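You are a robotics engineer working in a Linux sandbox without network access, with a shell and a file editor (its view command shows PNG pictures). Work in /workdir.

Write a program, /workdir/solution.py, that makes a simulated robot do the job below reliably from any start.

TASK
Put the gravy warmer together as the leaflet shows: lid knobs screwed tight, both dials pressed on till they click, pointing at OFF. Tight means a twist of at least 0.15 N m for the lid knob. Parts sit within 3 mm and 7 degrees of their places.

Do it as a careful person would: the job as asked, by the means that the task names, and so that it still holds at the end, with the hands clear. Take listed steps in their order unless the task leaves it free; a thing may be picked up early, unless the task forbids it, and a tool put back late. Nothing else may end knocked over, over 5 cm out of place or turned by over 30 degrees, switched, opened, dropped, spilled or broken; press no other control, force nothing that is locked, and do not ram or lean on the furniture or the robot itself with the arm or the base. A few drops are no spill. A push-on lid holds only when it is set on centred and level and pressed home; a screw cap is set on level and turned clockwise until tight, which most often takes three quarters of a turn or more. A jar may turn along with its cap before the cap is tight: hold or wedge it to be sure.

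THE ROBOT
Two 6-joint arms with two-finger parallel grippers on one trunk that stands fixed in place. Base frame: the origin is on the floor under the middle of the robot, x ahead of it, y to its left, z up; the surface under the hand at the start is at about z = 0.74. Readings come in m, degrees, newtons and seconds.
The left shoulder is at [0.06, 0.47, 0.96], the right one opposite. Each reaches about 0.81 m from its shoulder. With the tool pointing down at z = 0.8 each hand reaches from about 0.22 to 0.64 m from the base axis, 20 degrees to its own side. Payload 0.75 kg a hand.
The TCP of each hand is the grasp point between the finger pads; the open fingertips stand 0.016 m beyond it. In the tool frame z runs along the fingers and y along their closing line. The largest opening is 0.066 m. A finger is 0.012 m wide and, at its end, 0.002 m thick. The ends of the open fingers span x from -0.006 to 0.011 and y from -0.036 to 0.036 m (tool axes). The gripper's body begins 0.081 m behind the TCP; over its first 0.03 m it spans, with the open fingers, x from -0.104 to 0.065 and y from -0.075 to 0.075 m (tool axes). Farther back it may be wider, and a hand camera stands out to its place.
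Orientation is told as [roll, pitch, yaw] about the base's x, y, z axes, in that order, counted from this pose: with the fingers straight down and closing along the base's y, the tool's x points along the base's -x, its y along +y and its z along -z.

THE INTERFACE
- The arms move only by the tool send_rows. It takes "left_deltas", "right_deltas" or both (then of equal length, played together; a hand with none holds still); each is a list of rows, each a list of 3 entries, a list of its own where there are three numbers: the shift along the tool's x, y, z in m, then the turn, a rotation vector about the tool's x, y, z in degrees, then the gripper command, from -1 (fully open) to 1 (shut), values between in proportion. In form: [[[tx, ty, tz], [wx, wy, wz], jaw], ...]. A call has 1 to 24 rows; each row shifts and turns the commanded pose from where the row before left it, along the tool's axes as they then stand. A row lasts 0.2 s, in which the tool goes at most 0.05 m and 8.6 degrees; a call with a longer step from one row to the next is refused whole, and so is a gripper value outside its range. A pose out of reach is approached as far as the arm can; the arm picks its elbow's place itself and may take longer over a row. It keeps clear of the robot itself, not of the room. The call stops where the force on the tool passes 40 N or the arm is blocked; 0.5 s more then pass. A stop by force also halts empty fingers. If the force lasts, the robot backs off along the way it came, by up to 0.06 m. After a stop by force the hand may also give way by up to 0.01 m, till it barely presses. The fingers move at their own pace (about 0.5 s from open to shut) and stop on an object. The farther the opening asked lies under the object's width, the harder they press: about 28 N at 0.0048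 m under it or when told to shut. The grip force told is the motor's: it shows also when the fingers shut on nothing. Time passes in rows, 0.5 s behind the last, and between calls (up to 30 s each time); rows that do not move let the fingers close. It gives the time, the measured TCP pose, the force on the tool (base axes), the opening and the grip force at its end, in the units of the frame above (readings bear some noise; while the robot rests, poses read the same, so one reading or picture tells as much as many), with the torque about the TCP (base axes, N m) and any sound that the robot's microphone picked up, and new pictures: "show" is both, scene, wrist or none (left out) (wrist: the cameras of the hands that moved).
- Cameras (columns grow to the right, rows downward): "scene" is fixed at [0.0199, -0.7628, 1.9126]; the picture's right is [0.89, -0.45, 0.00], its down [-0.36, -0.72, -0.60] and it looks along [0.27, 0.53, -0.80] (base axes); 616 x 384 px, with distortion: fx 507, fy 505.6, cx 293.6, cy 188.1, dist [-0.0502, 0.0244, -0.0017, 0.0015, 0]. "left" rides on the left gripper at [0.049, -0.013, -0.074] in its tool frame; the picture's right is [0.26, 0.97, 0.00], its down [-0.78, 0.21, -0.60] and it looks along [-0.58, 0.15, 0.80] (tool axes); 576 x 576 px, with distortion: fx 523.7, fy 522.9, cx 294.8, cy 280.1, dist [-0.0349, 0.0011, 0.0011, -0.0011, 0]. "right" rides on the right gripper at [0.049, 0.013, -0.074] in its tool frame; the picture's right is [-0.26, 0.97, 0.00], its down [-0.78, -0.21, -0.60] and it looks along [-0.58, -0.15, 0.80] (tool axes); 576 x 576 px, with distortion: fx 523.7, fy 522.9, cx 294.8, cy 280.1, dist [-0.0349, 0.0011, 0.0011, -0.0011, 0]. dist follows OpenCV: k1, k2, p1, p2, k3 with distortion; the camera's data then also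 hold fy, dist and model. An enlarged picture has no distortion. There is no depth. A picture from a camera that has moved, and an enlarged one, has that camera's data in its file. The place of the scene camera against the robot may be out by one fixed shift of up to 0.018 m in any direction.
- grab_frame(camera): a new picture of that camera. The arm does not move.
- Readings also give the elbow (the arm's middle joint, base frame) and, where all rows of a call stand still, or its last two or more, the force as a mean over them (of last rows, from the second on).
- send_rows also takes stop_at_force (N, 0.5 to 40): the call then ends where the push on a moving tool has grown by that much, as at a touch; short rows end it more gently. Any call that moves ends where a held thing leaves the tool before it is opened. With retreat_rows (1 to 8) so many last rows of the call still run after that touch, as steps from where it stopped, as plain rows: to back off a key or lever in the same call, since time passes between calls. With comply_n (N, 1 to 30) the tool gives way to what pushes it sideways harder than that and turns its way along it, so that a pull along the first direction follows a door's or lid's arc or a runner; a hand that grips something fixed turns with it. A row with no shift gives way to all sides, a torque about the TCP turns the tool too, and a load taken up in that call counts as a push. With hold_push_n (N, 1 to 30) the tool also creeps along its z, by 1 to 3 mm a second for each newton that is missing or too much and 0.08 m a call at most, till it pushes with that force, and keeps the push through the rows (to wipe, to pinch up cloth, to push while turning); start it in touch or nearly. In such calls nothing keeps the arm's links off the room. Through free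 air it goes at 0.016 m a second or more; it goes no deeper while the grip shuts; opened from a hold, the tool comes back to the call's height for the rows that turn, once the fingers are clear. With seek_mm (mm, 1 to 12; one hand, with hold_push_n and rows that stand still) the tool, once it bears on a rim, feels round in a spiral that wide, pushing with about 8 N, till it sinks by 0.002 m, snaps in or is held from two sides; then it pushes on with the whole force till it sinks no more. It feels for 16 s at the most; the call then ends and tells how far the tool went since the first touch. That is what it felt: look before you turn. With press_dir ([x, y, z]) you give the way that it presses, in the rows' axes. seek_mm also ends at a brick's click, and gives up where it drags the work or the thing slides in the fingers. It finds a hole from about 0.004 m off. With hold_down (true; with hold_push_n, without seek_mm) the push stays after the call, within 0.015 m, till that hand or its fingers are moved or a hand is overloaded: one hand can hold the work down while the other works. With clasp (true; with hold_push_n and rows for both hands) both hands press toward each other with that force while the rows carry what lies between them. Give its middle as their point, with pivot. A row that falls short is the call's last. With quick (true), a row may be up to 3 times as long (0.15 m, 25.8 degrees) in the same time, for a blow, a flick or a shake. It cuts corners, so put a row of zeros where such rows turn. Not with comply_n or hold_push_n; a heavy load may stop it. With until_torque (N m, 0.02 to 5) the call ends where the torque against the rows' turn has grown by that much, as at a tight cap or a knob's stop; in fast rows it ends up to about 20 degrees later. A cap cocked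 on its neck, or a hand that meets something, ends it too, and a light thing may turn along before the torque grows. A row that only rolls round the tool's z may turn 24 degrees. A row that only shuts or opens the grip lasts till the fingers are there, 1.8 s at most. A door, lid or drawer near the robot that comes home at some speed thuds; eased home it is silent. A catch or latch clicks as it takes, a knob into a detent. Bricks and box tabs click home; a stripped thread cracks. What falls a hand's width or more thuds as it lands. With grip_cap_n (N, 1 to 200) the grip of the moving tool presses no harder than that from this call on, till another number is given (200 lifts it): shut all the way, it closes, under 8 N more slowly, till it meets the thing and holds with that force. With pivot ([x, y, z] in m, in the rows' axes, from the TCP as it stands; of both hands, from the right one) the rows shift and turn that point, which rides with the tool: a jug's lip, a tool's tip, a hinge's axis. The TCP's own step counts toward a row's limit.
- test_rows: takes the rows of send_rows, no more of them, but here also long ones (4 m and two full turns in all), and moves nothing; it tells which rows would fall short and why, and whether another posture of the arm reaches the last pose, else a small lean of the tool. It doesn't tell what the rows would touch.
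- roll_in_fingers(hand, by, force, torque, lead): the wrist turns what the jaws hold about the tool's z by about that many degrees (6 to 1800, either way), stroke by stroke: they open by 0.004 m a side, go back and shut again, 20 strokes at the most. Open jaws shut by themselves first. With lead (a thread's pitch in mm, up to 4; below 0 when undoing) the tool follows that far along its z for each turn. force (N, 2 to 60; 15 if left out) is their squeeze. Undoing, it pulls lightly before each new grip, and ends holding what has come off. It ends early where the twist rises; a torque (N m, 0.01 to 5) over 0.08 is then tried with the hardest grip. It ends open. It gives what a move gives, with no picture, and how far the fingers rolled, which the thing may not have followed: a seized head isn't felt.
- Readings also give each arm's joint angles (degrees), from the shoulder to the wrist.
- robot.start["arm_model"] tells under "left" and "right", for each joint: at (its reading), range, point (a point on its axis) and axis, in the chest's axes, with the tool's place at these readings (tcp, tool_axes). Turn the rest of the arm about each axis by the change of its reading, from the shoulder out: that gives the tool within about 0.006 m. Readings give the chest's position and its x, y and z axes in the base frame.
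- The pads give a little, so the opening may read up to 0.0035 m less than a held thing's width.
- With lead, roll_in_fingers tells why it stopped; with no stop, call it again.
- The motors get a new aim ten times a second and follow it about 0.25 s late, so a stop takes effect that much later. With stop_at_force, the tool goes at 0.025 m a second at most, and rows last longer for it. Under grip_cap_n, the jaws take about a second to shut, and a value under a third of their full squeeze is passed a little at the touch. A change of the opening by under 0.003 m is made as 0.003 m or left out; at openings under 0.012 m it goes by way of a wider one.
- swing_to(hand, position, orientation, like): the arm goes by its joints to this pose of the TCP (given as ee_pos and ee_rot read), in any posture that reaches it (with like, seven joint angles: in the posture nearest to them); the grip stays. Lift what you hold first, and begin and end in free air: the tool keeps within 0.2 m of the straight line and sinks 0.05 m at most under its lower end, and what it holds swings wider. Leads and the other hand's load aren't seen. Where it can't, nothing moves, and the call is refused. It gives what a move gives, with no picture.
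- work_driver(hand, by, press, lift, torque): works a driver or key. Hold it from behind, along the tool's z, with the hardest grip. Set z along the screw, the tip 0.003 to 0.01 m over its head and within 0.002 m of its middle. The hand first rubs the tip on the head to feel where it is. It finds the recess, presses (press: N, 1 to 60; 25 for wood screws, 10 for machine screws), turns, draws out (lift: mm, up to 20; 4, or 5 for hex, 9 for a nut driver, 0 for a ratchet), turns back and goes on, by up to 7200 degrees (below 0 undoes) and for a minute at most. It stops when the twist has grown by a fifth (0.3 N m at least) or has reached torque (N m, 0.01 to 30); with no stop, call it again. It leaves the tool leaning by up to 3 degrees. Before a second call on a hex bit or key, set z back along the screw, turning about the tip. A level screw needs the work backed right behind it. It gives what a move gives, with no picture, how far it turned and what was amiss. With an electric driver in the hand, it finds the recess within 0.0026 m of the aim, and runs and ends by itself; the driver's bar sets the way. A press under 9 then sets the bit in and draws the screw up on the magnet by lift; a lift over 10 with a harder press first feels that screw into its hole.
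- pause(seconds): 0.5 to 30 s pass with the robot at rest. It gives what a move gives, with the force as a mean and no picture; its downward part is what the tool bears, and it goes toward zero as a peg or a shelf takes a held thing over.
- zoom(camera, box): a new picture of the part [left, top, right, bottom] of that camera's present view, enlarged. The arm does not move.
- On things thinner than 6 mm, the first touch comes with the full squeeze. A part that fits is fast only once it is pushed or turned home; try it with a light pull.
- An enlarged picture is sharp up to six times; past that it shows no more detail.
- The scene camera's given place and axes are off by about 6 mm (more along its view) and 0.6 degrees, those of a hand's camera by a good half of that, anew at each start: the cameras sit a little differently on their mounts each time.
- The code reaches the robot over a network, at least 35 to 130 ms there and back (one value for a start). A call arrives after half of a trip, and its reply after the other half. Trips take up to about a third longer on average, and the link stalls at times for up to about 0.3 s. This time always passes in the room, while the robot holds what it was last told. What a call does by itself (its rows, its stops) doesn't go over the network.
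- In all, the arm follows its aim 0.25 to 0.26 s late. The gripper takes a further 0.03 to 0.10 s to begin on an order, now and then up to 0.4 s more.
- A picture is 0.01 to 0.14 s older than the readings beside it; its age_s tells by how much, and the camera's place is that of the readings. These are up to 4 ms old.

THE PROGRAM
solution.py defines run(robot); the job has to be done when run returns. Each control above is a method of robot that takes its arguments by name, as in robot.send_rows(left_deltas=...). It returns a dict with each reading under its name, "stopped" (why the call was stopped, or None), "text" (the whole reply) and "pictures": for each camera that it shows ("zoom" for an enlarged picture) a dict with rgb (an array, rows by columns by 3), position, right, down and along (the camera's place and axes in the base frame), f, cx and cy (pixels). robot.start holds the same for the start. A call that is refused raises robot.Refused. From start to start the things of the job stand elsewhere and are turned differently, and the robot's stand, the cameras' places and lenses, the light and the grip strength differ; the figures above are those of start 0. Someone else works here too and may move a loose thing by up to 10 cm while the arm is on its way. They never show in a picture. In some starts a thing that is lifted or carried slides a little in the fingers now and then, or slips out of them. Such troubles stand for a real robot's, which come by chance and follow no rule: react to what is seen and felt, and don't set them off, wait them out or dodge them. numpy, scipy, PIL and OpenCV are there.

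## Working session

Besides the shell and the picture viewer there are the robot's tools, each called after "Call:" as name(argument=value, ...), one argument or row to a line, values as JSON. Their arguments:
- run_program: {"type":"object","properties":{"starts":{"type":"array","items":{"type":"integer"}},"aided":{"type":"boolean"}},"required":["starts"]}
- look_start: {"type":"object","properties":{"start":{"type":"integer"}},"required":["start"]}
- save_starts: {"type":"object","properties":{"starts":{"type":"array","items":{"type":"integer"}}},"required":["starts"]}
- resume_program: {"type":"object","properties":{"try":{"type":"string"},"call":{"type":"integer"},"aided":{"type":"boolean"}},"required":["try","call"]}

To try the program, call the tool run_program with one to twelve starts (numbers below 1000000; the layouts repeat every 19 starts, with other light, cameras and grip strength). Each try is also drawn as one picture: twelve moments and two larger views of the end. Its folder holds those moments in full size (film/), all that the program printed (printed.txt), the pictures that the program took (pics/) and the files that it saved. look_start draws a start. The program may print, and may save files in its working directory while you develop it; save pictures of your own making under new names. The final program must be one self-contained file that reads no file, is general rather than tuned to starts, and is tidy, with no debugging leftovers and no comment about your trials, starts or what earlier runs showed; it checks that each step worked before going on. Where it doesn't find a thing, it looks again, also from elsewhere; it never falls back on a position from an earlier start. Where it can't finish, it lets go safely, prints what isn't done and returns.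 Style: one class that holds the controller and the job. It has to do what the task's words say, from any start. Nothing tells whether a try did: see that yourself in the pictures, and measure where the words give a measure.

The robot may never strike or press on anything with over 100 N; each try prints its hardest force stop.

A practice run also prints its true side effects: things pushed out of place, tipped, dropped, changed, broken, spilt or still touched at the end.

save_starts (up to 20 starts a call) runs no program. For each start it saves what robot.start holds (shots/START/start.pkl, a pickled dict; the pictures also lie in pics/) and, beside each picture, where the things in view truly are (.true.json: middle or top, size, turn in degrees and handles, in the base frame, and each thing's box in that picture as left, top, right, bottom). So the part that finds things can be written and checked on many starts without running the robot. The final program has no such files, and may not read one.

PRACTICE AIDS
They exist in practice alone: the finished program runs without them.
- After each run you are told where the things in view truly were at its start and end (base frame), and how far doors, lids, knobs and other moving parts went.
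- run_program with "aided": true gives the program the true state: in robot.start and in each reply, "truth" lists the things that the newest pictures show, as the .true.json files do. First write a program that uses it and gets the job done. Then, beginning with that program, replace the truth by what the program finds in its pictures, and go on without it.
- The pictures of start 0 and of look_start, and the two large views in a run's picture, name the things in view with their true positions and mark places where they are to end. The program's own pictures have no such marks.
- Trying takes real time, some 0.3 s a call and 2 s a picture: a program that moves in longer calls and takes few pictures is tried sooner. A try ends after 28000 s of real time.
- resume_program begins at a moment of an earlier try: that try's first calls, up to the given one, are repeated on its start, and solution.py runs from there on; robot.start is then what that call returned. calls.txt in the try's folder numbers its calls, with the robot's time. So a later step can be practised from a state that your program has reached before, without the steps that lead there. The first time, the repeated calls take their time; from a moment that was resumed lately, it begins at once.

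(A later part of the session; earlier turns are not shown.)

```bash
cd /workdir && sed -n 1,480p solution.py
```

```text
"""Puts the gravy warmer together in the leaflet's order: dials, crocks, lids, collars, knobs.

Lengths are millimetres, angles degrees, and a pose is a 4 x 4 matrix. Everything is found with the
hand cameras by fitting edge models; the warmer's top is the landmark that calibrates both arms.
"""
from contextlib import suppress
from itertools import product
from types import SimpleNamespace as Record

import cv2
import numpy as np
from scipy import ndimage
from scipy.spatial.transform import Rotation

# ---------------------------------------------------------------- geometry

UP = np.array([0.0, 0.0, 1.0])
norm = np.linalg.norm


def unit(v):
    return v / np.maximum(norm(v, axis=-1, keepdims=True), 1e-12)


def wrap(angle):
    return (angle + 180.0) % 360.0 - 180.0


def heading(v):
    return np.degrees(np.arctan2(v[1], v[0]))


def angle_between(a, b):
    return np.degrees(np.arccos(np.clip(unit(a) @ unit(b), -1, 1)))


def shift(x=0.0, y=0.0, z=0.0):
    pose = np.eye(4)
    pose[:3, 3] = x, y, z
    return pose


def turn(x=0.0, y=0.0, z=0.0):
    """The pose that turns by the rotation vector (x, y, z)."""
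    pose = np.eye(4)
    pose[:3, :3] = cv2.Rodrigues(np.radians([float(x), float(y), float(z)]))[0]
    return pose


def twist(v):
    """The pose of a six-vector: rotation vector, then shift."""
    return placed(turn(*v[:3]), v[3:])


def untwist(pose):
    return np.r_[np.degrees(Rotation.from_matrix(pose[:3, :3]).as_rotvec()), pose[:3, 3]]


def placed(pose, point):
    """The same orientation at another point."""
    pose = pose.copy()
    pose[:3, 3] = point
    return pose


def inverse(pose):
    out = np.eye(4)
    out[:3, :3] = pose[:3, :3].T
    out[:3, 3] = -pose[:3, 3] @ pose[:3, :3]
    return out


def apply(pose, points):
    return np.asarray(points) @ pose[:3, :3].T + pose[:3, 3]


def apply_each(poses, points):
    return points @ poses[:, :3, :3].transpose(0, 2, 1) + poses[:, None, :3, 3]


def tilt(pose):
    return angle_between(pose[:3, 2], UP)


def blend(a, b, share):
    """The pose part way along the straight line from a to b."""
    return a @ twist(untwist(inverse(a) @ b) * share)


def eased(rows):
    """Shares of a way that start and end gently, with steps no longer than one part in so many rows."""
    shares = np.linspace(0, 1, max(2, int(np.ceil(rows * 1.5))) + 1)[1:]
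    return shares ** 2 * (3 - 2 * shares)


def jacobian(function, at, step=1e-2):
    base = function(at)
    return np.array([(function(at + d) - base) / step for d in np.eye(len(at)) * step]).T


# ---------------------------------------------------------------- arm and hand

UPPER_ARM, FOREARM, HAND = (59.6, 0.0, 300.0), 300.0, 199.7
JOINT_LOW = np.array([-120.0, -60.0, 30.0, -150.0, 14.0, -168.0])
JOINT_HIGH = np.array([120.0, 67.0, 150.0, 150.0, 120.0, 168.0])
JOINT_STIFFNESS = np.array([2.8, 4.3, 6.3, 1.0, 2.4, 1.0])      # N m per degree
CART_HALF = np.array([180.0, 900.0, 825.0])                     # the robot's body, about the base's origin
OPENING = 66.0
FINGERTIPS = np.array([2.1, 0.0, 16.1])
FINGERS_DOWN = np.diag([-1.0, 1.0, -1.0, 1.0])

# One finger in the tool frame, y counted outward from its gripping face.
FINGER_OUTLINE = np.array([[14.6, 19.7, -23.2], [7.06, 1.7, 16.1], [7.06, 0, 16.1], [-2.9, 0, 16.1], [-30.5, 7.6, -60]])
FINGER_SOLIDS = (
    np.array([[7.06, 0, 16.1], [7.06, 1.7, 16.1], [-2.9, 0, 16.1], [-2.9, 1.7, 16.1], [17.9, 5.6, -40],
              [17.9, 27.4, -40], [-30.5, 7.6, -60], [-30.5, 30, -60], [18, 7.6, -60], [18, 30, -60]]),
    np.array([[x, y, z] for y in (6.0, 25.0) for x, z in ((18, -38), (26, -46), (29, -53), (28, -61), (12, -61))]))

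# The rest of the hand as boxes (x, y and z ranges): rail, camera, cable housing, motor.
HAND_BOXES = (((-18, 24), (-75, 75), (-100, -62)), ((40, 66), (-28, 28), (-98, -72)),
              ((-104, -18), (-25, 25), (-125, -81)), ((-32, 32), (-36, 36), (-230, -100)))


def links(arm, q):
    """The frames at the six joints and the tool's pose."""
    waist = shift(*arm.shoulder) @ turn(z=q[0])
    shoulder = waist @ turn(y=q[1])
    elbow = shoulder @ shift(*UPPER_ARM) @ turn(y=q[2])
    forearm = elbow @ shift(z=FOREARM) @ turn(z=q[3])
    wrist = forearm @ turn(y=q[4])
    flange = wrist @ turn(z=q[5])
    return waist, shoulder, elbow, forearm, wrist, flange, flange @ shift(z=HAND)


def forward(arm, q):
    return links(arm, q)[-1]


def joints_for(arm, poses):
    """The joint angles that give tool poses, elbow up and wrist bent down; beyond its reach the arm points there."""
    x, y, z = np.moveaxis(poses[..., :3, 3] - HAND * poses[..., :3, 2] - arm.shoulder, -1, 0)
    reach, upper = np.clip(np.sqrt(x * x + y * y + z * z), 100, 604), norm(UPPER_ARM)
    crank = np.arctan2(UPPER_ARM[0], UPPER_ARM[2])
    rise = np.arccos((reach ** 2 + upper ** 2 - FOREARM ** 2) / (2 * reach * upper))
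    bend = np.arccos((reach ** 2 - upper ** 2 - FOREARM ** 2) / (2 * upper * FOREARM))
    waist, shoulder, elbow = np.arctan2(y, x), np.arctan2(np.hypot(x, y), z) - rise - crank, bend + crank
    m = Rotation.from_euler('zy', -np.stack([waist, shoulder + elbow], -1)).as_matrix() @ poses[..., :3, :3]
    return np.degrees(np.stack([waist, shoulder, elbow, np.arctan2(m[..., 1, 2], m[..., 0, 2]),
                                np.arccos(np.clip(m[..., 2, 2], -1, 1)), np.arctan2(m[..., 2, 1], -m[..., 2, 0])], -1))


def rows_between(arm, start, end):
    """How many rows it takes at least to move all joints evenly from some angles to others."""
    poses = [forward(arm, q) for q in np.linspace(start, end, 6)]
    steps = np.array([untwist(inverse(a) @ b) for a, b in zip(poses, poses[1:])])
    turned, shifted = norm(steps[:, :3], axis=1).sum(), norm(steps[:, 3:], axis=1).sum()
    return max(turned / 7.5, shifted / 42, abs(end - start).max() / 9)


def motion_per_joint(arm, q, point):
    """Columns: how the tool turns and a point on it shifts for one degree of each joint."""
    frames = links(arm, q)[:6]
    axes = np.array([f[:3, k] for f, k in zip(frames, (2, 1, 1, 2, 1, 2))])
    levers = point - np.array([f[:3, 3] for f in frames])
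    return np.r_[axes.T, np.radians(np.cross(axes, levers)).T]


def friction_band(q):
    """How far each joint's command leads its reading: the middle of the band in which it sticks, and half its width."""
    angles = np.radians([q[1] + 11.2, q[1] + q[2], q[3], q[4]])
    (upper, fore, roll, pitch), (_, fore_cos, roll_cos, pitch_cos) = np.sin(angles), np.cos(angles)
    load = 0.82 * upper + 0.5 * fore + 0.1 * (fore * pitch_cos + fore_cos * pitch * roll_cos)
    droop = fore_cos * pitch + fore * pitch_cos * roll_cos
    return (np.array([0.0, -0.45 - load, -0.33, 0.8 * fore * pitch * roll, -0.03 - 0.4 * droop, 0.0]),
            np.array([0.13, 0.15 + load, 0.5, 0.18, 0.2, 0.22]))


def hand_pose(azimuth, lean, point=(0, 0, 0)):
    """The tool with a level closing line, its fingers leaning from straight down toward the azimuth."""
    return shift(*point) @ turn(z=azimuth) @ turn(y=-lean) @ FINGERS_DOWN


def backed(tool):
    """The pose from which the hand closes in on a grasp, and to which it draws back."""
    return shift(z=18) @ tool @ shift(z=-38)


def finger_points(points, side, width):
    return (points + [0, width / 2, 0]) * [1, side, 1]


def hand_points(width):
    """Points spread over the hand at this opening."""
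    finger = np.array([[x, y, 16.1 - up] for up in (0, 6, 14, 26, 40, 56, 76)
                       for x in (-2.9 - 0.36 * up, 7.1 + 0.2 * up) for y in (0.1 * up, min(30, 1.7 + 0.46 * up))])
    boxes = [list(product(*[np.linspace(a, b, (b - a) // 28 + 2) for a, b in box])) for box in HAND_BOXES]
    return np.vstack([finger_points(finger, side, width) for side in (1, -1)] + boxes)


def strain(q):
    """The cost of postures near the joints' limits or with a stretched elbow; infinite beyond the limits."""
    room = np.minimum(q - JOINT_LOW, JOINT_HIGH - q) / [15, 12, 15, 50, 20, 20]
    stretch = np.tan(np.radians(101 - np.clip(q[..., 2], 20, 101))) ** 2
    cost = 3 * (np.maximum(0, 1 - room) ** 2).sum(-1) + 0.8 * stretch + (q[..., 5] / 200) ** 2
    return np.where(room.min(-1) > 0.1, cost, np.inf)


# ---------------------------------------------------------------- pictures and edge models
# An edge model is an array with one row for each sample: a point, then the edge's direction there.

FRAME = 576
DIRECTIONS = 12


def polyline(corners, spacing):
    rows = []
    for a, b in zip(np.asarray(corners[:-1], float), np.asarray(corners[1:], float)):
        count = max(1, round(norm(b - a) / spacing))
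        shares = (np.arange(count)[:, None] + 0.5) / count
        rows.append(np.c_[a + shares * (b - a), np.tile(unit(b - a), (count, 1))])
    return np.vstack(rows)


def circle(radius, z, count):
    a = (np.arange(count) + 0.5) * 2 * np.pi / count
    return np.c_[radius * np.cos(a), radius * np.sin(a), np.full(count, z), -np.sin(a), np.cos(a), np.zeros(count)]


def moved(pose, edges):
    return np.c_[apply(pose, edges[:, :3]), edges[:, 3:] @ pose[:3, :3].T]


def to_pixels(view, local):
    return local[..., :2] / np.maximum(local[..., 2:], 3.0) * view.focal + view.centre


def project(view, points):
    return to_pixels(view, apply(inverse(view.pose), points))


def on_plane(view, pixels, point, normal=UP):
    """Where the rays through pixels meet a plane."""
    rays = np.insert((np.asarray(pixels, float) - view.centre) / view.focal, 2, 1.0, axis=-1) @ view.pose[:3, :3].T
    eye = view.pose[:3, 3]
    return eye + rays * ((point - eye) @ normal / (rays @ normal))[..., None]


def sample(image, pixels):
    pixels = np.asarray(pixels, np.float32)
    grid = pixels if pixels.ndim == 3 else pixels[None]
    values = cv2.remap(image, grid, None, cv2.INTER_LINEAR)
    return values if pixels.ndim == 3 else values[0]


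def hull_mask(view, points):
    mask = np.zeros(view.rgb.shape[:2], np.uint8)
    cv2.fillConvexPoly(mask, cv2.convexHull(np.clip(project(view, points), -2e4, 2e4).round().astype(np.int32)), 1)
    return mask


def prepare_edges(view):
    """Adds the colour gradients and, for each edge direction, the distance to the nearest such edge in pixel thirds."""
    smooth = cv2.GaussianBlur(np.sqrt(view.rgb.astype(np.float32) + 4), (0, 0), 1.1)
    dx, dy = cv2.Sobel(smooth, -1, 1, 0) / 8, cv2.Sobel(smooth, -1, 0, 1) / 8
    xx, yy, xy = (dx * dx).sum(2), (dy * dy).sum(2), (dx * dy).sum(2)
    strength = np.sqrt(np.hypot(xx - yy, 2 * xy))
    normal = np.arctan2(2 * xy, xx - yy) / 2
    view.gradient = np.dstack([xx - yy, 2 * xy]) * view.clear[..., None]
    view.faint = max(0.045, 3.0 * np.percentile(strength[::3, ::3], 35))
    grid = np.dstack(np.meshgrid(*map(np.arange, strength.shape[::-1])))
    step = np.dstack([np.cos(normal), np.sin(normal)])
    ridge = (strength >= sample(strength, grid + step)) & (strength >= sample(strength, grid - step))
    flank = np.minimum(sample(strength, grid + 3 * step), sample(strength, grid - 3 * step))
    ridge &= (strength - flank > view.faint) & (view.clear > 0)
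    count, labels, stats, _ = cv2.connectedComponentsWithStats(ridge.astype(np.uint8))
    ridge &= stats[labels, cv2.CC_STAT_AREA] >= 7
    bins = normal * DIRECTIONS / np.pi
    layers = (ridge & (abs((bins - k + DIRECTIONS / 2) % DIRECTIONS - DIRECTIONS / 2) < 1.3) for k in range(DIRECTIONS))
    distances = (cv2.distanceTransform(np.uint8(~layer), cv2.DIST_L2, 3) for layer in layers)
    view.distance = np.array([cv2.convertScaleAbs(distance.clip(0, 85), alpha=3) for distance in distances])
    return view


def seen_edges(view, pose, edges):
    """Of a posed edge model: the samples in clear view, their pixels, normals and pixel shifts per twist."""
    local, edges = inverse(view.pose) @ pose, edges if len(edges) else circle(1, 0, 1)
    points = apply(local, edges[:, :3])
    pixels = to_pixels(view, points)
    along = unit(to_pixels(view, points + 0.01 * edges[:, 3:] @ local[:3, :3].T) - pixels)
    moves = np.concatenate([np.radians(np.cross(np.eye(3)[:, None], edges[None, :, :3])),
                            np.repeat(np.eye(3)[:, None], len(edges), axis=1)]) @ local[:3, :3].T
    slopes = (to_pixels(view, points + 0.01 * moves) - pixels) * 100
    clear = (sample(view.clear, pixels) > 0) & (points[:, 2] > 10)
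    return Record(pixels=pixels, normals=along[:, ::-1] * [-1, 1], slopes=slopes, clear=clear)


def search_pose(view, model, pose, spread, rng, tries=2500):
    """Coarse to fine random search for the pose at which a model lies on the picture's edges.

    model(eye) gives the edges seen from a point of its own frame; spread is the covariance of the twist.
    """
    edges = model(apply(inverse(pose), view.pose[:3, 3]))
    seen = seen_edges(view, pose, edges)
    if seen.clear.sum() < 12:
        return pose
    across = np.einsum('kni,ni->nk', seen.slopes, seen.normals)[seen.clear]
    effect, prior = across.T @ across / len(across), np.linalg.inv(spread)
    extent = np.sqrt(np.trace(effect @ spread))
    near = np.flatnonzero((abs(seen.pixels - FRAME / 2) < FRAME / 2 + extent).all(1))
    near = near[::max(1, round(len(near) / 140))]
    points = edges[near, :3].astype(np.float32)
    bins = np.round(np.arctan2(*seen.normals[near].T[::-1]) * DIRECTIONS / np.pi).astype(int) % DIRECTIONS
    local = (inverse(view.pose) @ pose).astype(np.float32)
    best, step, blur = np.zeros((1, 6)), spread * 1.5, max(2.0, 0.55 * extent)
    while True:
        noise = rng.standard_normal((tries, 6)) @ np.linalg.cholesky(step).T
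        twists = np.r_[best, best[rng.integers(len(best), size=tries)] + noise]
        turns = local[:3, :3] @ Rotation.from_rotvec(np.radians(twists[:, :3])).as_matrix().astype(np.float32)
        cloud = points @ turns.transpose(0, 2, 1) + apply(local, twists[:, None, 3:].astype(np.float32))
        u, v = np.clip(to_pixels(view, cloud) + 0.5, 0, FRAME - 1).astype(np.int32).transpose(2, 0, 1)
        close = np.maximum(0, 1 - view.distance[bins, v, u] / np.float32(4.8 * blur))
        close = np.where(view.clear[v, u] > 0, close, 0.25)
        score = close.sum(1) / max(12, seen.clear[near].sum()) - 0.004 * np.einsum('ni,ij,nj->n', twists, prior, twists)
        best = twists[np.argsort(-score)[:24]]
        if blur < 1.3:
            return pose @ twist(best[0])
        step, blur, tries = np.linalg.inv(prior + effect * 9 / blur ** 2), blur * 0.66, 700


def edge_offsets(view, seen, reach):
    """For each sample, the offset along its normal to the nearest edge of its direction (nan where there is none)."""
    steps = np.arange(-reach - 1, reach + 1.1, 0.5)
    gradient = sample(view.gradient, seen.pixels[:, None] + steps[:, None] * seen.normals[:, None])
    nx, ny = seen.normals.T[..., None]
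    strength = np.sqrt(np.maximum(0, gradient[..., 0] * (nx * nx - ny * ny) + gradient[..., 1] * 2 * nx * ny))
    square = strength ** 2 > 0.7 * norm(gradient, axis=2)
    strength = ndimage.gaussian_filter1d(strength, 0.8, axis=1)
    before, here, after = strength[:, :-2], strength[:, 1:-1], strength[:, 2:]
    peak = (here > before) & (here >= after) & (here > view.faint * 1.2) & square[:, 1:-1] & seen.clear[:, None]
    offsets = steps[1:-1] + 0.25 * (after - before) / np.maximum(2 * here - before - after, 1e-9)
    pick = np.where(peak, abs(offsets) - 0.3 * np.log(here + 1e-9), np.inf).argmin(1)
    rows = np.arange(len(pick))
    return np.where(peak[rows, pick], offsets[rows, pick], np.nan), here[rows, pick] / view.faint


def refine_pose(view, model, pose, expected, spread):
    """Least squares on the edges of a view, with a prior.

    The match is the share of samples that lie on an edge; it is less where those of one direction all fail to.
    """
    prior = np.linalg.inv(spread)
    for reach in (3.0, 3.0, 2.0, 2.0, 1.5):
        seen = seen_edges(view, pose, model(apply(inverse(pose), view.pose[:3, 3])))
        offsets, strength = edge_offsets(view, seen, reach)
        found, hit = ~np.isnan(offsets), abs(offsets) < 1.0
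        across, offsets = np.einsum('kni,ni->nk', seen.slopes, seen.normals)[found], offsets[found]
        trust = np.minimum(1, strength[found] / 4) / (1 + (2.5 * offsets / reach) ** 2) ** 2
        trust *= 160 / max(40, trust.sum())
        weight = prior + across.T @ (across * trust[:, None])
        pull = prior @ untwist(inverse(pose) @ expected) + across.T @ (trust * offsets)
        pose = pose @ twist(np.linalg.solve(weight, pull))
    share, facing = hit.sum() / max(seen.clear.sum(), 30), (circle(1, 0, 12)[:, :2] @ seen.normals.T) ** 4
    worst = ((facing @ hit + 3 * share) / (facing @ seen.clear + 3)).min()
    return Record(pose=pose, spread=np.linalg.inv(weight), match=min(share, 2 * worst), hits=hit.sum(),
                  count=seen.clear.sum())


def fit_pose(view, model, expected, spread, rng, rounds=1):
    fits = [refine_pose(view, model, search_pose(view, model, expected, spread, rng), expected, spread)
            for _ in range(rounds)]
    return max(fits, key=lambda fit: fit.hits)


def variances(*deviations):
    return np.diag(np.square(np.array(deviations, float)))


def level_grid(z, low, high, cell):
    """The cells' places of a map of the level plane z."""
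    return np.dstack(np.meshgrid(np.arange(low[0], high[0], cell), np.arange(low[1], high[1], cell), [z]))


def rectangles(value, weight, places, half, step):
    """Poses of rectangles that are lower in value than their surround, on a weighted map from above; best first."""
    cell, found = places[0, 1, 0] - places[0, 0, 0], []
    layers = np.dstack([value * weight, weight]).astype(np.float32)
    size, (a, b) = value.shape[::-1], np.round(half[:2] / cell).astype(int)
    for yaw in range(0, 180, step):
        warp = cv2.getRotationMatrix2D((size[0] / 2, size[1] / 2), yaw, 1)
        turned, score = cv2.warpAffine(layers, warp, size), 0
        for axis, reach, strip in ((1, a, (3, 2 * b - 5)), (0, b, (2 * a - 5, 3))):
            strips = cv2.blur(turned, strip)
            strips[..., 0] /= np.maximum(strips[..., 1], 1e-3)
            for side in (1, -1):
                outer, inner = (np.roll(strips, side * (reach + extra), axis) for extra in (2, -2))
                contrast = (outer - inner)[..., 0] * np.minimum(outer, inner)[..., 1]
                score = score + np.sqrt(np.maximum(0, contrast))
        _, best, _, at = cv2.minMaxLoc(score)
        column, row = cv2.invertAffineTransform(warp) @ np.r_[at, 1]
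        found.append((best, shift(*places[0, 0] + [column * cell, row * cell, 0]) @ turn(z=yaw)))
    return [pose for _, pose in sorted(found, key=lambda item: -item[0])]


# ---------------------------------------------------------------- solids

def box_gap(pose, half, points):
    """How far points are from a box; negative inside."""
    beyond = abs(apply(inverse(pose), points)) - half
    return norm(np.maximum(beyond, 0), axis=-1) + np.minimum(beyond.max(-1), 0)


def lathe(*profile):
    """A body of revolution about z from its (radius, height) outline, given from the bottom's middle outward."""
    profile = np.array(profile, float)
    radius, height = profile.max(0)
    solid = np.zeros((int(height * 5) + 3, int(radius * 5) + 3), np.uint8)
    cv2.fillPoly(solid, [np.round(profile * 5 + [0, 1]).astype(np.int32)], 1)
    gaps = (ndimage.distance_transform_edt(1 - solid) - ndimage.distance_transform_edt(solid)) / 5
    return Record(profile=profile, radius=radius, height=height, middle=UP * height / 2, gaps=gaps,
                  size=np.hypot(2 * radius, height), normals=unit(np.diff(profile, axis=0))[:, ::-1] * [1, -1])


def lathe_gap(shape, points):
    """Roughly how far points in a body's own frame are from it; negative inside."""
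    out, up = np.hypot(points[..., 0], points[..., 1]) * 5, points[..., 2] * 5 + 1
    column, row = np.minimum(out, shape.gaps.shape[1] - 1), np.clip(up, 0, len(shape.gaps) - 1)
    near, beyond = shape.gaps[(row + 0.5).astype(int), (column + 0.5).astype(int)], np.hypot(out - column, up - row) / 5
    return np.where(beyond > 0, np.hypot(near, beyond), near)


def cage(shape, pose, margin=0.0):
    """Points on the body, or that far round it."""
    rings = [circle(r + margin, z + np.sign(z - shape.height / 2) * margin, 12) for r, z in shape.profile]
    return apply(pose, np.vstack(rings)[:, :3])


def screened(shape, points, eye):
    """Which points the body hides from the eye, all in its own frame."""
    rays = unit(eye - points)
    start = np.maximum(0, ((shape.middle - points) * rays).sum(1) - shape.size / 2)
    steps = start[:, None] + np.linspace(0.06, 1, 60) ** 2 * shape.size
    return (lathe_gap(shape, points[:, None] + steps[..., None] * rays[:, None]) < -0.3).any(1)


def outline(shape, eye):
    """The edge model of a body of revolution: its creases and contours as the eye sees them."""
    rows, spacing = [], min(shape.radius / 12, norm(eye - shape.middle) / 60)
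    for k, ((r, z), (r_next, z_next), (out, up)) in enumerate(zip(shape.profile, shape.profile[1:], shape.normals)):
        if r > 0:
            ring = circle(r, z, int(max(20, 2 * np.pi * r / spacing)))
            facing = shape.normals[[k - 1, k]] @ [ring[:, :2] @ eye[:2] / r - r, np.full(len(ring), eye[2] - z)]
            rows.append(ring[(facing[0] * facing[1] < 0) | (shape.normals[k - 1] @ shape.normals[k] < 0.88)])
        cosine = (r + up * (z - eye[2]) / out) / (norm(eye[:2]) + 1e-9) if out > 0.05 else 2
        if abs(cosine) < 1:
            line = polyline([[r, 0, z], [r_next, 0, z_next]], min(spacing, 0.4 * r + 0.1))
            rows += [moved(turn(z=heading(eye) + side * np.degrees(np.arccos(cosine))), line) for side in (1, -1)]
    edges = np.vstack(rows)
    return edges[~screened(shape, edges[:, :3], eye)]


# ---------------------------------------------------------------- the things of the job

TABLE, BOARD, DECK = 740.0, 752.0, 822.0        # heights of the table, a board and the warmer's top
CLUTTER = 800.0                                 # height assumed for anything else that lies on the table
WORK_AREA = (170, -700), (820, 700)
MAP_CELL = 4.0
MAP = level_grid(TABLE + 8, (-200, -840), (1480, 840), MAP_CELL)
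WARMER_HALF = np.array([150.0, 97.5, 41.0])
BOARD_HALF = np.array([150.0, 110.0, 6.0])
LEAFLET_HALF = np.array([96.5, 210.0, 132.5])
PLATE_HALF = np.array([34.85, 24.85, 0.0])

# Places on the warmer's top for the red and the cream crock's side. OFF lies toward +y of a dial.
SIDES = ('red', 'cream')
WELLS = [np.array([x, 22.9, 0.0]) for x in (-75.0, 75.0)]
SHAFTS = [np.array([x, -71.0, 0.0]) for x in (-75.0, 75.0)]
PLATES = [np.array([x, -69.0, 0.0]) for x in (-75.0, 75.0)]
WELL_RADIUS, WELL_DEPTH = 56.4, 52.0
CORNERS = np.array([[-1, -1, 0], [1, -1, 0], [1, 1, 0], [-1, 1, 0], [-1, -1, 0]])
WARMER_EDGES = np.vstack([polyline(plate + CORNERS * PLATE_HALF, 2.0) for plate in PLATES]
```

```bash
cd /workdir && sed -n 481,900p solution.py
```

```text
                         + [moved(shift(*well), circle(WELL_RADIUS, 0, 70)) for well in WELLS])

# The kinds of part in the leaflet's order. base: what it is set on; seat: its foot's height above the warmer's top when
# it is let go; sinks: how much lower it ends; entry: how far above the seat it first meets its base; grip: radius and
# height at which the fingers take it; width: of what they then hold; match: the share of its edges that has to show.
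KINDS = {
    'dial': Record(
        base=None, seat=2.0, sinks=1.5, entry=9, grip=(0, 8.5, 3.5), width=29.5, weight=0, match=0.62,
        shape=lathe((0, 13), (3.2, 13), (3.2, 1), (4.2, 0), (16, 0), (15, 16), (13.5, 17.5), (0, 17.5))),
    'crock': Record(
        base=None, seat=-47.0, sinks=5, entry=51, grip=(52, 56, 0), width=10.0, weight=3, match=0.36,
        shape=lathe((0, 0), (52.7, 0), (54, 64.7), (60.5, 64.7), (61.2, 74.6), (60.3, 76), (56.9, 76), (55.5, 67.1),
                    (49.4, 67.1), (48.1, 8.4), (44.1, 4.3), (0, 4.3))),
    'lid': Record(
        base='crock', seat=16.0, sinks=0, entry=11, grip=(0, 29.5, 1.5), width=5.0, weight=1, match=0.5,
        shape=lathe((0, 10), (50, 2), (50, 0), (52.8, 0), (54, 6.1), (49.8, 7.3), (49.7, 7.1), (9, 13.5), (9, 22),
                    (8, 23), (3, 23), (3, 40.4), (2, 41.4), (0, 41.4))),
    'collar': Record(
        base='lid', seat=38.5, sinks=0, entry=19, grip=(0, 5, 2.5), width=26.5, weight=0, match=0.62,
        shape=lathe((3.5, 1), (4.6, 0), (14, 0), (14, 8), (12, 10), (3.5, 10), (3.5, 1))),
    'knob': Record(
        base='collar', seat=52.5, sinks=4, entry=5, grip=(0, 17, 1.5), width=32.3, weight=0, match=0.55,
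        shape=lathe((0, 9), (3.2, 9), (3.2, 1), (4.2, 0), (11, 0), (11, 8), (17, 12), (17, 22), (14, 25), (0, 26))),
}
TIGHT = 0.18            # N m beyond the arm's own friction
STROKE = 130            # the longest turn in one grip; in a longer one the fingers creep down
CROCK_ROLL = 17.0       # the fingers' slant at which a crock hangs level by its wall
REGRASP = 5.0           # the cost of setting a part down on its way
LEANS = np.arange(-45, 56, 5)
STEEP_LEANS = np.arange(70, 311, 15)
SPINS = np.array([turn(z=spin) for spin in range(0, 360, 10)])
SLACK = 20.0            # how much wider than a part the fingers open for it

# How far from its known pose a part is searched for: in lean, sideways and in height.
CLOSE, NEAR, FAR = (1.3, 1.8, 1.5), (2.0, 2.5, 1.5), (9.0, 8.0, 7.0)
HANGING, SLIPPED = (6.0, 1.5, 1.5), (10.0, 4.0, 4.0)

# Where the hands look from, as azimuth, radius, lean and height.
WARMER_LOOKOUTS = ((-46, 380, 3, 1130), (-60, 380, 0, 1120), (-30, 400, 5, 1120), (-53, 300, 5, 1150),
                   (-38, 330, 0, 1150))
TABLE_LOOKOUTS = ((-50, 200, -20, 1100), (-30, 280, -10, 1140), (-26, 440, 0, 1140), (-2, 400, -10, 1100),
                  (6, 240, -20, 1100))


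def holds(part):
    """The ways to hold a part, as its pose in the tool frame, and what each costs for a poor view of its seat."""
    radius, middle, rise = KINDS[part.kind].grip
    leans = LEANS if tilt(part.pose) < 60 else np.r_[LEANS, wrap(STEEP_LEANS)]
    ways, tools = list(product(sorted({-radius, radius}), leans)), []
    for aside, lean in ways:
        height = middle + np.interp(abs(lean), (0, 55, 125, 180), (rise, rise + 1.2, -rise - 1.2, -rise))
        tools.append(shift(0, aside, height) @ turn(x=-np.sign(aside) * CROCK_ROLL) @ hand_pose(0, lean)
                     @ shift(-FINGERTIPS[0], 0, -12))
    return np.linalg.inv(tools), np.array([min(1, 0.4 * ((lean - 15) / 40) ** 2) for _, lean in ways])


def middle_of(part):
    return apply(part.pose, KINDS[part.kind].shape.middle)


def leeway(pose, point, lean, sideways, height):
    """The covariance of a round thing's twist if it may lean about one of its points, and that point may stray."""
    def strayed(v):
        return untwist(inverse(pose) @ shift(*v[3:]) @ pose @ shift(*point) @ turn(*v[:3]) @ shift(*-point))

    slopes = jacobian(strayed, np.zeros(6))
    return slopes @ variances(lean, lean, 0.01, sideways, sideways, height) @ slopes.T


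def rest_poses(kind, view, spot, ground):
    """The poses, with their leeway, in which a part seen toward a spot may lie on the ground; upright comes first."""
    shape = KINDS[kind].shape
    leans = ((0, 1), (180, 1), (33, 6), (147, 6), (90, 8)) if shape.radius < 30 else ((0, 1), (13, 5))
    for lean, count in leans:
        for azimuth in np.arange(count) * 360 / count:
            pose = turn(z=azimuth) @ turn(y=lean) @ shift(*-shape.middle)
            level = UP * (ground - cage(shape, pose)[:, 2].min())
            pose = shift(*on_plane(view, project(view, spot), level)) @ pose
            yield pose, leeway(pose, shape.middle, 1.5 if count == 1 else min(12, lean / 2), 3 + shape.radius / 7, 7)


def colour_logs(rgb):
    return np.moveaxis(np.log(rgb.astype(np.float32) + 6), -1, 0)


def redness(rgb):
    red, green, blue = colour_logs(rgb)
    return red - green - 0.6 * np.maximum(0, green - blue)


def wood_colours(view):
    """Three layers: a tint that is high on wood however it is lit, a hue that is lower on a board, the clear view."""
    red, green, blue = colour_logs(cv2.GaussianBlur(view.rgb.astype(np.float32), (0, 0), 1.2))
    tint = np.maximum(0, red - blue - 2.5 * np.maximum(0, red - 2 * green + blue))
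    return np.dstack([tint, (red - green) / np.maximum(red - blue, 0.1), view.clear])


def odd_spots(view, radius, z, least):
    """Places at this height where a patch of that radius stands out from the wood round it, clearest first."""
    places = level_grid(z, *WORK_AREA, radius / 5)
    flat = sample(wood_colours(view), project(view, places))
    tint, _, clear = cv2.GaussianBlur(flat, (0, 0), 1.3).transpose(2, 0, 1)
    steps = np.round(circle(7.3, 0, 12)[:, :2]).astype(int)
    ring = np.sort([np.roll(np.where(clear > 0.9, tint, 0), step, (0, 1)) for step in steps], axis=0)
    inner = cv2.dilate(tint, cv2.getStructuringElement(cv2.MORPH_ELLIPSE, (5, 5)))
    score = cv2.GaussianBlur(np.maximum(0, ring[:8] - inner).mean(0) * (clear > 0.99), (0, 0), 1.0)
    peaks = (score > least) & (score == cv2.dilate(score, np.ones((11, 11))))
    return places[peaks][np.argsort(-score[peaks])]


def dark_plates(view):
    """Poses at which the plane of the warmer's top shows a dark rectangle of a dial plate's size, best first."""
    image = np.dstack([np.log(view.rgb.mean(2) + 10), view.clear]).astype(np.float32)
    places = level_grid(DECK, (140, -320), (820, 360), 2.0)
    flat = sample(image, project(view, places))
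    return rectangles(flat[..., 0], flat[..., 1], places, PLATE_HALF, 6)[:3]


def pointer_turn(view, pose):
    """The angle from a dial's y axis to its red pointer, or None if it does not show in full."""
    angles, radii = np.arange(-180, 180, 0.5), np.arange(5, 12.1, 0.5)
    rays = np.c_[-np.sin(np.radians(angles)), np.cos(np.radians(angles)), 0 * angles]
    pixels = project(view, apply(pose, rays[:, None] * radii[:, None] + [0, 0, 17.85]))
    red, clear = redness(sample(view.rgb, pixels)), sample(view.clear, pixels) > 0
    red = (red - np.median(red)) * clear
    profile = ndimage.gaussian_filter1d(red.mean(1), 8, mode='wrap')
    off = wrap(angles - angles[profile.argmax()])[:, None]
    aside = np.radians(abs(off)) * radii
    bar = (red > 0.5 * profile.max()) & (aside < 4)
    width = np.radians(bar.sum(0) / 2) * radii
    whole = (width > 2.3) & (width < 5.5) & (clear | (aside > 3)).all(0)
    if profile.max() < 0.25 or whole.sum() < 5:
        return None
    return angles[profile.argmax()] + np.median((bar * off).sum(0)[whole] / bar.sum(0)[whole])


def pointer_skew(view, pose):
    """The small angle from a dial's y axis to the edges of its pointer, of which the fingers may hide much."""
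    places = level_grid(17.85, (-7, -4), (7, 11), 0.1)
    pixels = project(view, apply(pose, places))
    along, across = np.gradient(cv2.GaussianBlur(redness(sample(view.rgb, pixels)), (0, 0), 3))
    slopes = (across + 1j * along)[ndimage.binary_erosion(sample(view.clear, pixels), iterations=6)]
    slopes = slopes[abs(slopes) > 0.02]
    return np.degrees(np.angle((slopes ** 4 / abs(slopes) ** 2).sum())) / 4 if len(slopes) > 300 else 0.0


def wood_from_above(view):
    return sample(wood_colours(view), project(view, MAP))


def map_table(sheets, known):
    """Finds the boards, the leaflet's stand, the table's extent and other clutter; known(points) tells what is none."""
    places, (tints, hues, clear) = MAP, np.moveaxis(np.array(sheets), -1, 0)
    unknown = ~np.array([known(row) for row in places])
    tints, seen = tints * (clear > 0.99), (clear > 0.99).any(0)
    tint = tints.max(0)
    wooden = tints > 0.55 * np.percentile(tint[seen], 85)
    hue = (hues * wooden).sum(0) / np.maximum(1, wooden.sum(0))
    wood = ndimage.binary_opening(wooden.any(0), iterations=3)
    labels = ndimage.label(wood)[0]
    areas, table = np.bincount(labels[wood]), np.zeros(wood.shape, np.uint8)
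    cv2.fillConvexPoly(table, cv2.convexHull(np.argwhere(areas[labels.T] > areas.max() / 6)), 1)
    boards = [rectangles(hue, wood * (side * places[..., 1] > 0), places, BOARD_HALF, 2)[0] for side in (1, -1)]
    leaflet = rectangles(tint, table * unknown, places, LEAFLET_HALF, 3)[0]
    leaflet = leaflet @ turn(z=180 * (leaflet[0, 0] < 0)) @ shift(-LEAFLET_HALF[0]) @ turn(y=12)
    boxes = [(board @ shift(z=-2), BOARD_HALF) for board in boards]
    boxes.append((leaflet @ shift(*LEAFLET_HALF * [1, 0, 1]), LEAFLET_HALF))
    clutter = ndimage.binary_opening(table & seen & ~wood & unknown, iterations=7)
    return Record(boxes=boxes, clutter=ndimage.distance_transform_edt(~clutter) * MAP_CELL,
                  inland=ndimage.distance_transform_edt(table) * MAP_CELL)


def read_map(layer, points):
    cells = np.clip((points[..., :2] - MAP[0, 0, :2]) / MAP_CELL + 0.5, 0, len(layer) - 1).astype(int)
    return layer[cells[..., 1], cells[..., 0]]


# ---------------------------------------------------------------- controller and job

Setback = RuntimeWarning        # raised where a step did not work out; the job then looks again and retries it


class WarmerAssembly:
    """Drives both arms and assembles the warmer."""

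    def __init__(self, robot):
        self.robot = robot
        self.rng = np.random.default_rng(0)
        self.arms = [self.new_arm('left', 1, 0), self.new_arm('right', -1, 12)]
        # Estimated together: for each arm six joint offsets and the camera's seat, then the warmer's place and yaw.
        self.state = np.r_[np.zeros(24), 0, 0, DECK, 0]
        self.doubt = variances(*[0.8, 0.6, 0.8, 2, 1.5, 2.5, 0.3, 0.3, 0.3, 3, 3, 3.5] * 2, 1, 1, 0.3, 1)
        # A part's pose is None while it is missing; its station is the side of the warmer that it has been given to.
        self.parts = [Record(kind=kind, index=index, pose=None, station=None, pointer_seen=False, fast=False,
                             lost_at=None, stance=None, twists=[]) for kind in KINDS for index in (0, 1)]
        self.table = None
        self.dial = None        # the dial that is being fitted
        self.snags = []         # tool poses at which the present step has met setbacks
        self.read(robot.start)
        for arm in self.arms:
            arm.command = arm.q

    def new_arm(self, name, side, index):
        start = self.robot.start
        model, picture = start['arm_model'][name], start['pictures'][name]
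        arm = Record(name=name, side=side, offsets=slice(index, index + 6), seat=slice(index + 6, index + 12),
                     shoulder=np.round((np.array(model['point'][1]) + start['chest position']) * 1000),
                     signs=np.array([-side, 1, 1, -side, 1, -side]),
                     lens=Record(focal=picture['f'], centre=np.array([picture['cx'], picture['cy']])),
                     jaw=-1.0, command=None, bias=np.zeros(6), drag=np.zeros(6), load=None, hold=None, origin=None,
                     parked=True)
        camera = shift(*picture['position'] * 1000)
        camera[:3, :3] = np.c_[picture['right'], picture['down'], picture['along']]
        arm.mount = twist(untwist(inverse(forward(arm, np.delete(model['at'], 2) * arm.signs)) @ camera))
        return arm

    # ------------------------------------------------------------ readings and true poses

    def read(self, reply):
        for arm in self.arms:
            q = np.delete(reply[arm.name + '_joint angles'], 2) * arm.signs
            point = forward(arm, q)[:3, 3]
            slopes = motion_per_joint(arm, q, point)[3:]
            miss = np.array(reply[arm.name + '_ee_pos']) * 1000 - point
            arm.q = q + slopes.T @ np.linalg.solve(slopes @ slopes.T + 8 * np.eye(3), miss)
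            arm.width = reply[arm.name + '_width'] * 1000
            arm.force, arm.torque = np.array(reply[arm.name + '_wrist_force']), np.array(reply[arm.name + '_torque'])
            if arm.load:
                arm.load.pose = self.tool(arm) @ arm.hold
        if self.dial and any(sound in str(reply.get('heard')) for sound in ('snap', 'click')):
            self.dial.fast = True
        return reply

    def other(self, arm):
        return self.arms[arm is self.arms[0]]

    def tool(self, arm):
        return forward(arm, arm.q + self.state[arm.offsets])

    def camera_mount(self, arm, state=None):
        return arm.mount @ twist((self.state if state is None else state)[arm.seat])

    def warmer(self, state=None):
        x, y, z, yaw = (self.state if state is None else state)[24:]
        return shift(x, y, z) @ turn(z=yaw)

    def readings_for(self, arm, poses):
        """The joint readings at which the tool truly has these poses."""
        return joints_for(arm, np.asarray(poses)) - self.state[arm.offsets]

    def revise(self, state):
        """Takes over a new estimate; what lies on the warmer goes along with it."""
        for part in self.lying():
            if self.on_warmer(part.pose):
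                part.pose = self.warmer(state) @ inverse(self.warmer()) @ part.pose
        self.state = state

    # ------------------------------------------------------------ room to move

    def lying(self, but=None):
        """The parts whose place is known and that are in no hand."""
        return [part for part in self.parts
                if part.pose is not None and part is not but and all(part is not arm.load for arm in self.arms)]

    def on_warmer(self, pose):
        return (abs((inverse(self.warmer()) @ pose)[:2, 3]) < WARMER_HALF[:2]).all() and pose[2, 3] > BOARD + 12

    def boxes(self):
        boxes = [(self.warmer() @ shift(z=-WARMER_HALF[2]), WARMER_HALF), (np.eye(4), CART_HALF)]
        return boxes + self.table.boxes if self.table else boxes

    def gaps(self, points, parts):
        """How far points are from the table, from each fixed thing on it and from each of some parts."""
        gaps = [points[..., 2] - TABLE] + [box_gap(pose, half, points) for pose, half in self.boxes()]
        for well in apply(self.warmer(), WELLS):
            inward, up = WELL_RADIUS - norm((points - well)[..., :2], axis=-1), points[..., 2] - well[2]
            mouth, bore = np.minimum(inward + 16, up + 10), np.minimum(inward, up + WELL_DEPTH)
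            gaps[1] = np.maximum.reduce([gaps[1], mouth, bore])
        if self.table:
            aside = read_map(self.table.clutter, points)
            gaps.append(np.hypot(aside, np.maximum(0, points[..., 2] - CLUTTER)))
        return np.array(gaps + [lathe_gap(KINDS[p.kind].shape, apply(inverse(p.pose), points)) for p in parts])

    def crowding(self, arm, tools, points, margins, parts):
        """For each tool pose, the cost of its points and the forearm coming nearer to things than their margins."""
        q = np.radians(joints_for(arm, tools)).T
        along = np.c_[np.sin(q[1] + q[2]) * np.cos(q[0]), np.sin(q[1] + q[2]) * np.sin(q[0]), np.cos(q[1] + q[2])]
        forearm = apply_each(tools, -HAND * UP[None]) - np.arange(0, 200, 60)[:, None] * along[:, None] - 45 * UP
        margins = np.r_[np.broadcast_to(margins, len(points)), np.full(4, 20.0)]
        points = np.hstack([apply_each(tools, points), forearm])
        gaps = self.gaps(points, parts)
        if self.other(arm).load:
            gaps[0] = np.minimum(gaps[0], box_gap(self.tool(self.other(arm)) @ shift(z=-110), [130, 130, 200], points))
        room = (gaps / margins).min(-1)
        return (10 * np.maximum(0, 1 - room) ** 2 + 0.5 * np.exp(-np.maximum(room, 0) / 1.5)).sum(0)

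    def pose_costs(self, arm, tools, width, margin, parts):
        """How awkward each tool pose is, for the joints and for room; infinite where it cannot be reached."""
        costs, points = strain(self.readings_for(arm, tools)), hand_points(width)
        reached = np.isfinite(costs)
        if reached.any():
            margins = margin + np.minimum(12, 0.13 * (16 - points[:, 2]))
            costs[reached] += self.crowding(arm, tools[reached], points, margins, parts)
        for snag in self.snags:
            costs += 2 * np.exp(-(((tools - snag) / [0.6, 0.6, 0.6, 90]) ** 2).sum((1, 2)))
        return costs

    # ------------------------------------------------------------ motion

    @staticmethod
    def lead(arm, q, sense=0.0, push=0.0):
        """How far the command has to lead the readings for joints that move in that sense, or rest where it is 0.

        push is the force with which the fingertips are to bear down; a held part's weight is allowed for.
        """
        push -= KINDS[arm.load.kind].weight if arm.load else 0
        levers = np.degrees(motion_per_joint(arm, q, apply(forward(arm, q), FINGERTIPS))[5]) / 1000
        middle, half = friction_band(q)
        return middle + arm.bias + sense * (half + arm.drag) - push * levers / JOINT_STIFFNESS

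    def take_over(self, arm):
        """Sets the arm's command outright to where it rests, so that the rows after it start from a known one."""
        command = arm.q + self.lead(arm, arm.q)
        pose = forward(arm, command)
        angles = Rotation.from_matrix((pose @ FINGERS_DOWN)[:3, :3]).as_euler('xyz', degrees=True)
        posture = np.insert(command * arm.signs, 2, 0)
        with suppress(self.robot.Refused):
            self.read(self.robot.swing_to(hand=arm.name, position=(pose[:3, 3] / 1000).tolist(),
                                          orientation=angles.tolist(), like=posture.tolist()))
            arm.command = command

    def send(self, arm, commands):
        """Plays joint commands as rows; a stretched elbow and a shoulder that lifts hard go slowly, or they stall."""
        rows, pose = [], forward(arm, arm.command)
        for q in commands:
            whole, (_, rise, bend, *_) = untwist(inverse(pose) @ forward(arm, q)), arm.command - q
            shoulder_pace = 0.8 + 7 * max(0, 3.25 + self.lead(arm, arm.command, -1.0)[1])
            elbow_pace = 0.9 + 0.16 * max(0, min(q[2], arm.command[2]) - 38)
            length = max(norm(whole[:3]) / 7.8, norm(whole[3:]) / 45.0, rise / shoulder_pace, abs(bend) / elbow_pace)
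            for between in np.linspace(arm.command, q, int(length) + 2)[1:]:
                step = untwist(inverse(pose) @ forward(arm, between))
                rows.append([(step[3:] / 1000).tolist(), step[:3].tolist(), arm.jaw])
                pose = forward(arm, between)
            arm.command = q
        for first in range(0, len(rows), 24):
            try:
                reply = self.read(self.robot.send_rows(**{arm.name + '_deltas': rows[first:first + 24]}))
                trouble = reply['stopped'] or 'out of reach' in reply['text'] and 'out of reach'
            except self.robot.Refused as refusal:
                trouble = refusal
            if trouble:
                arm.command = arm.q
                self.take_over(arm)
                raise Setback(f'the {arm.name} arm was stopped: {trouble}')

    def follow(self, arm, path, push=0.0):
        """Leads the joints along a path of readings, and learns their friction from where a free move ends."""
        commands, first = [], arm.q
        sense = np.tanh(3 * (self.lead(arm, first, push=push) - self.lead(arm, first)))
        for before, q in zip([path[0] if push else first] + list(path), path):
            sense = np.where(abs(q - before) > 0.01, np.sign(q - before), sense)
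            if not commands:
                commands.append(before + self.lead(arm, before, 0.8 * sense, 0.8 * push))
            commands.append(q + self.lead(arm, q, sense, push))
        self.send(arm, commands)
        if not push:
            steady = (abs(arm.q - first) > 1.0) & (sense * (path[-1] - path[len(path) // 2]) > 0.3)
            miss = steady * np.clip(path[-1] - arm.q, -0.5, 0.5) * 0.08
            arm.bias, arm.drag = arm.bias + miss, np.maximum(arm.drag + sense * miss, -0.5 * friction_band(first)[1])

    def glide(self, arm, pose, pace=12.0, push=0.0):
        """Moves the tool along a straight line, as far as the joints allow; pace is the longest step of a row."""
        start, first = self.tool(arm), arm.q
        whole = untwist(inverse(start) @ pose)
        shares = eased(max(norm(whole[3:]), 5 * norm(whole[:3])) / pace)
        path = self.readings_for(arm, [blend(start, pose, share) for share in shares]).clip(JOINT_LOW, JOINT_HIGH)
        if abs(np.diff(np.r_[[first], path], axis=0)).max() > 30:
            raise Setback(f'the {arm.name} arm cannot go straight there')
        self.follow(arm, path, push)

    def settle(self, arm, pose, point=FINGERTIPS, within=(1.0, 1.5)):
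        """Nudges single joints until a point of the tool is near enough its place: (sideways, in height)."""
        goal, boost, last = apply(pose, point), np.zeros(6), np.zeros(6)
        weights = np.r_[np.full(3, 0.5), 1 / within[0], 1 / within[0], 1 / within[1]]
        for leniency in (1, 1, 1, 1.2, 1.4, 1.6, 1.9, 2.2, 2.6, 3, 3, 3):
            tool = self.tool(arm)
            miss = np.r_[untwist(pose @ inverse(tool))[:3], goal - apply(tool, point)] * weights
            if max(norm(miss[:3]), norm(miss[3:5]), abs(miss[5])) < leniency:
                return
            slopes, choices = motion_per_joint(arm, arm.q + self.state[arm.offsets], goal) * weights[:, None], []
            for free in ([0, 4], [0], [4], [1], [0, 1], [1, 4], [0, 1, 4], [0, 3, 4, 5], [0, 1, 3, 4, 5], range(6)):
                step, some = np.zeros(6), slopes[:, free]
                step[free] = np.linalg.solve(some.T @ some + 0.05 * np.eye(len(free)), some.T @ miss)
                fuss = (step != 0) @ [0.1, 0.2, 0.6, 0.1, 0.1, 0.05]
                choices.append((norm(slopes @ step - miss) ** 2 + fuss, step))
            step = min(choices, key=lambda choice: choice[0])[1]
            sense, before = np.sign(step), arm.q
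            boost = np.where(sense == last, boost, 0)
            self.send(arm, [arm.q + step + self.lead(arm, arm.q, 0.9 * sense) + sense * boost])
            stuck = sense * (arm.q - before) < 0.4 * abs(step)
            boost, last = np.where(stuck, boost + [0.05, 0.12, 0.12, 0.12, 0.1, 0.12], boost / 2), sense
        raise Setback(f'the {arm.name} hand does not get to its place')

    def set_jaws(self, arm, width):
        """Opens or shuts the fingers while the joints rest without strain."""
        rest = arm.q + self.lead(arm, arm.q)
        self.send(arm, [rest])
        arm.jaw = float(np.clip(1 - 2 * width / OPENING, -1, 1))
        self.send(arm, [rest] * 2)

    def arch(self, arm, goal, top):
        """The corners of a way to some readings that first rises to a height, as far as the arm can."""
        ends = np.array([forward(arm, q) for q in (arm.q, goal)])
        ends[:, 2, 3] = np.maximum(ends[:, 2, 3], top)
        return np.array([arm.q, *joints_for(arm, ends).clip(JOINT_LOW, JOINT_HIGH), goal])

    def fly(self, arm, pose):
        """Takes the tool to a pose by the lowest arch that keeps clear of everything."""
        goal, points = self.readings_for(arm, pose).clip(JOINT_LOW, JOINT_HIGH), hand_points(arm.width)
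        if arm.load:
```

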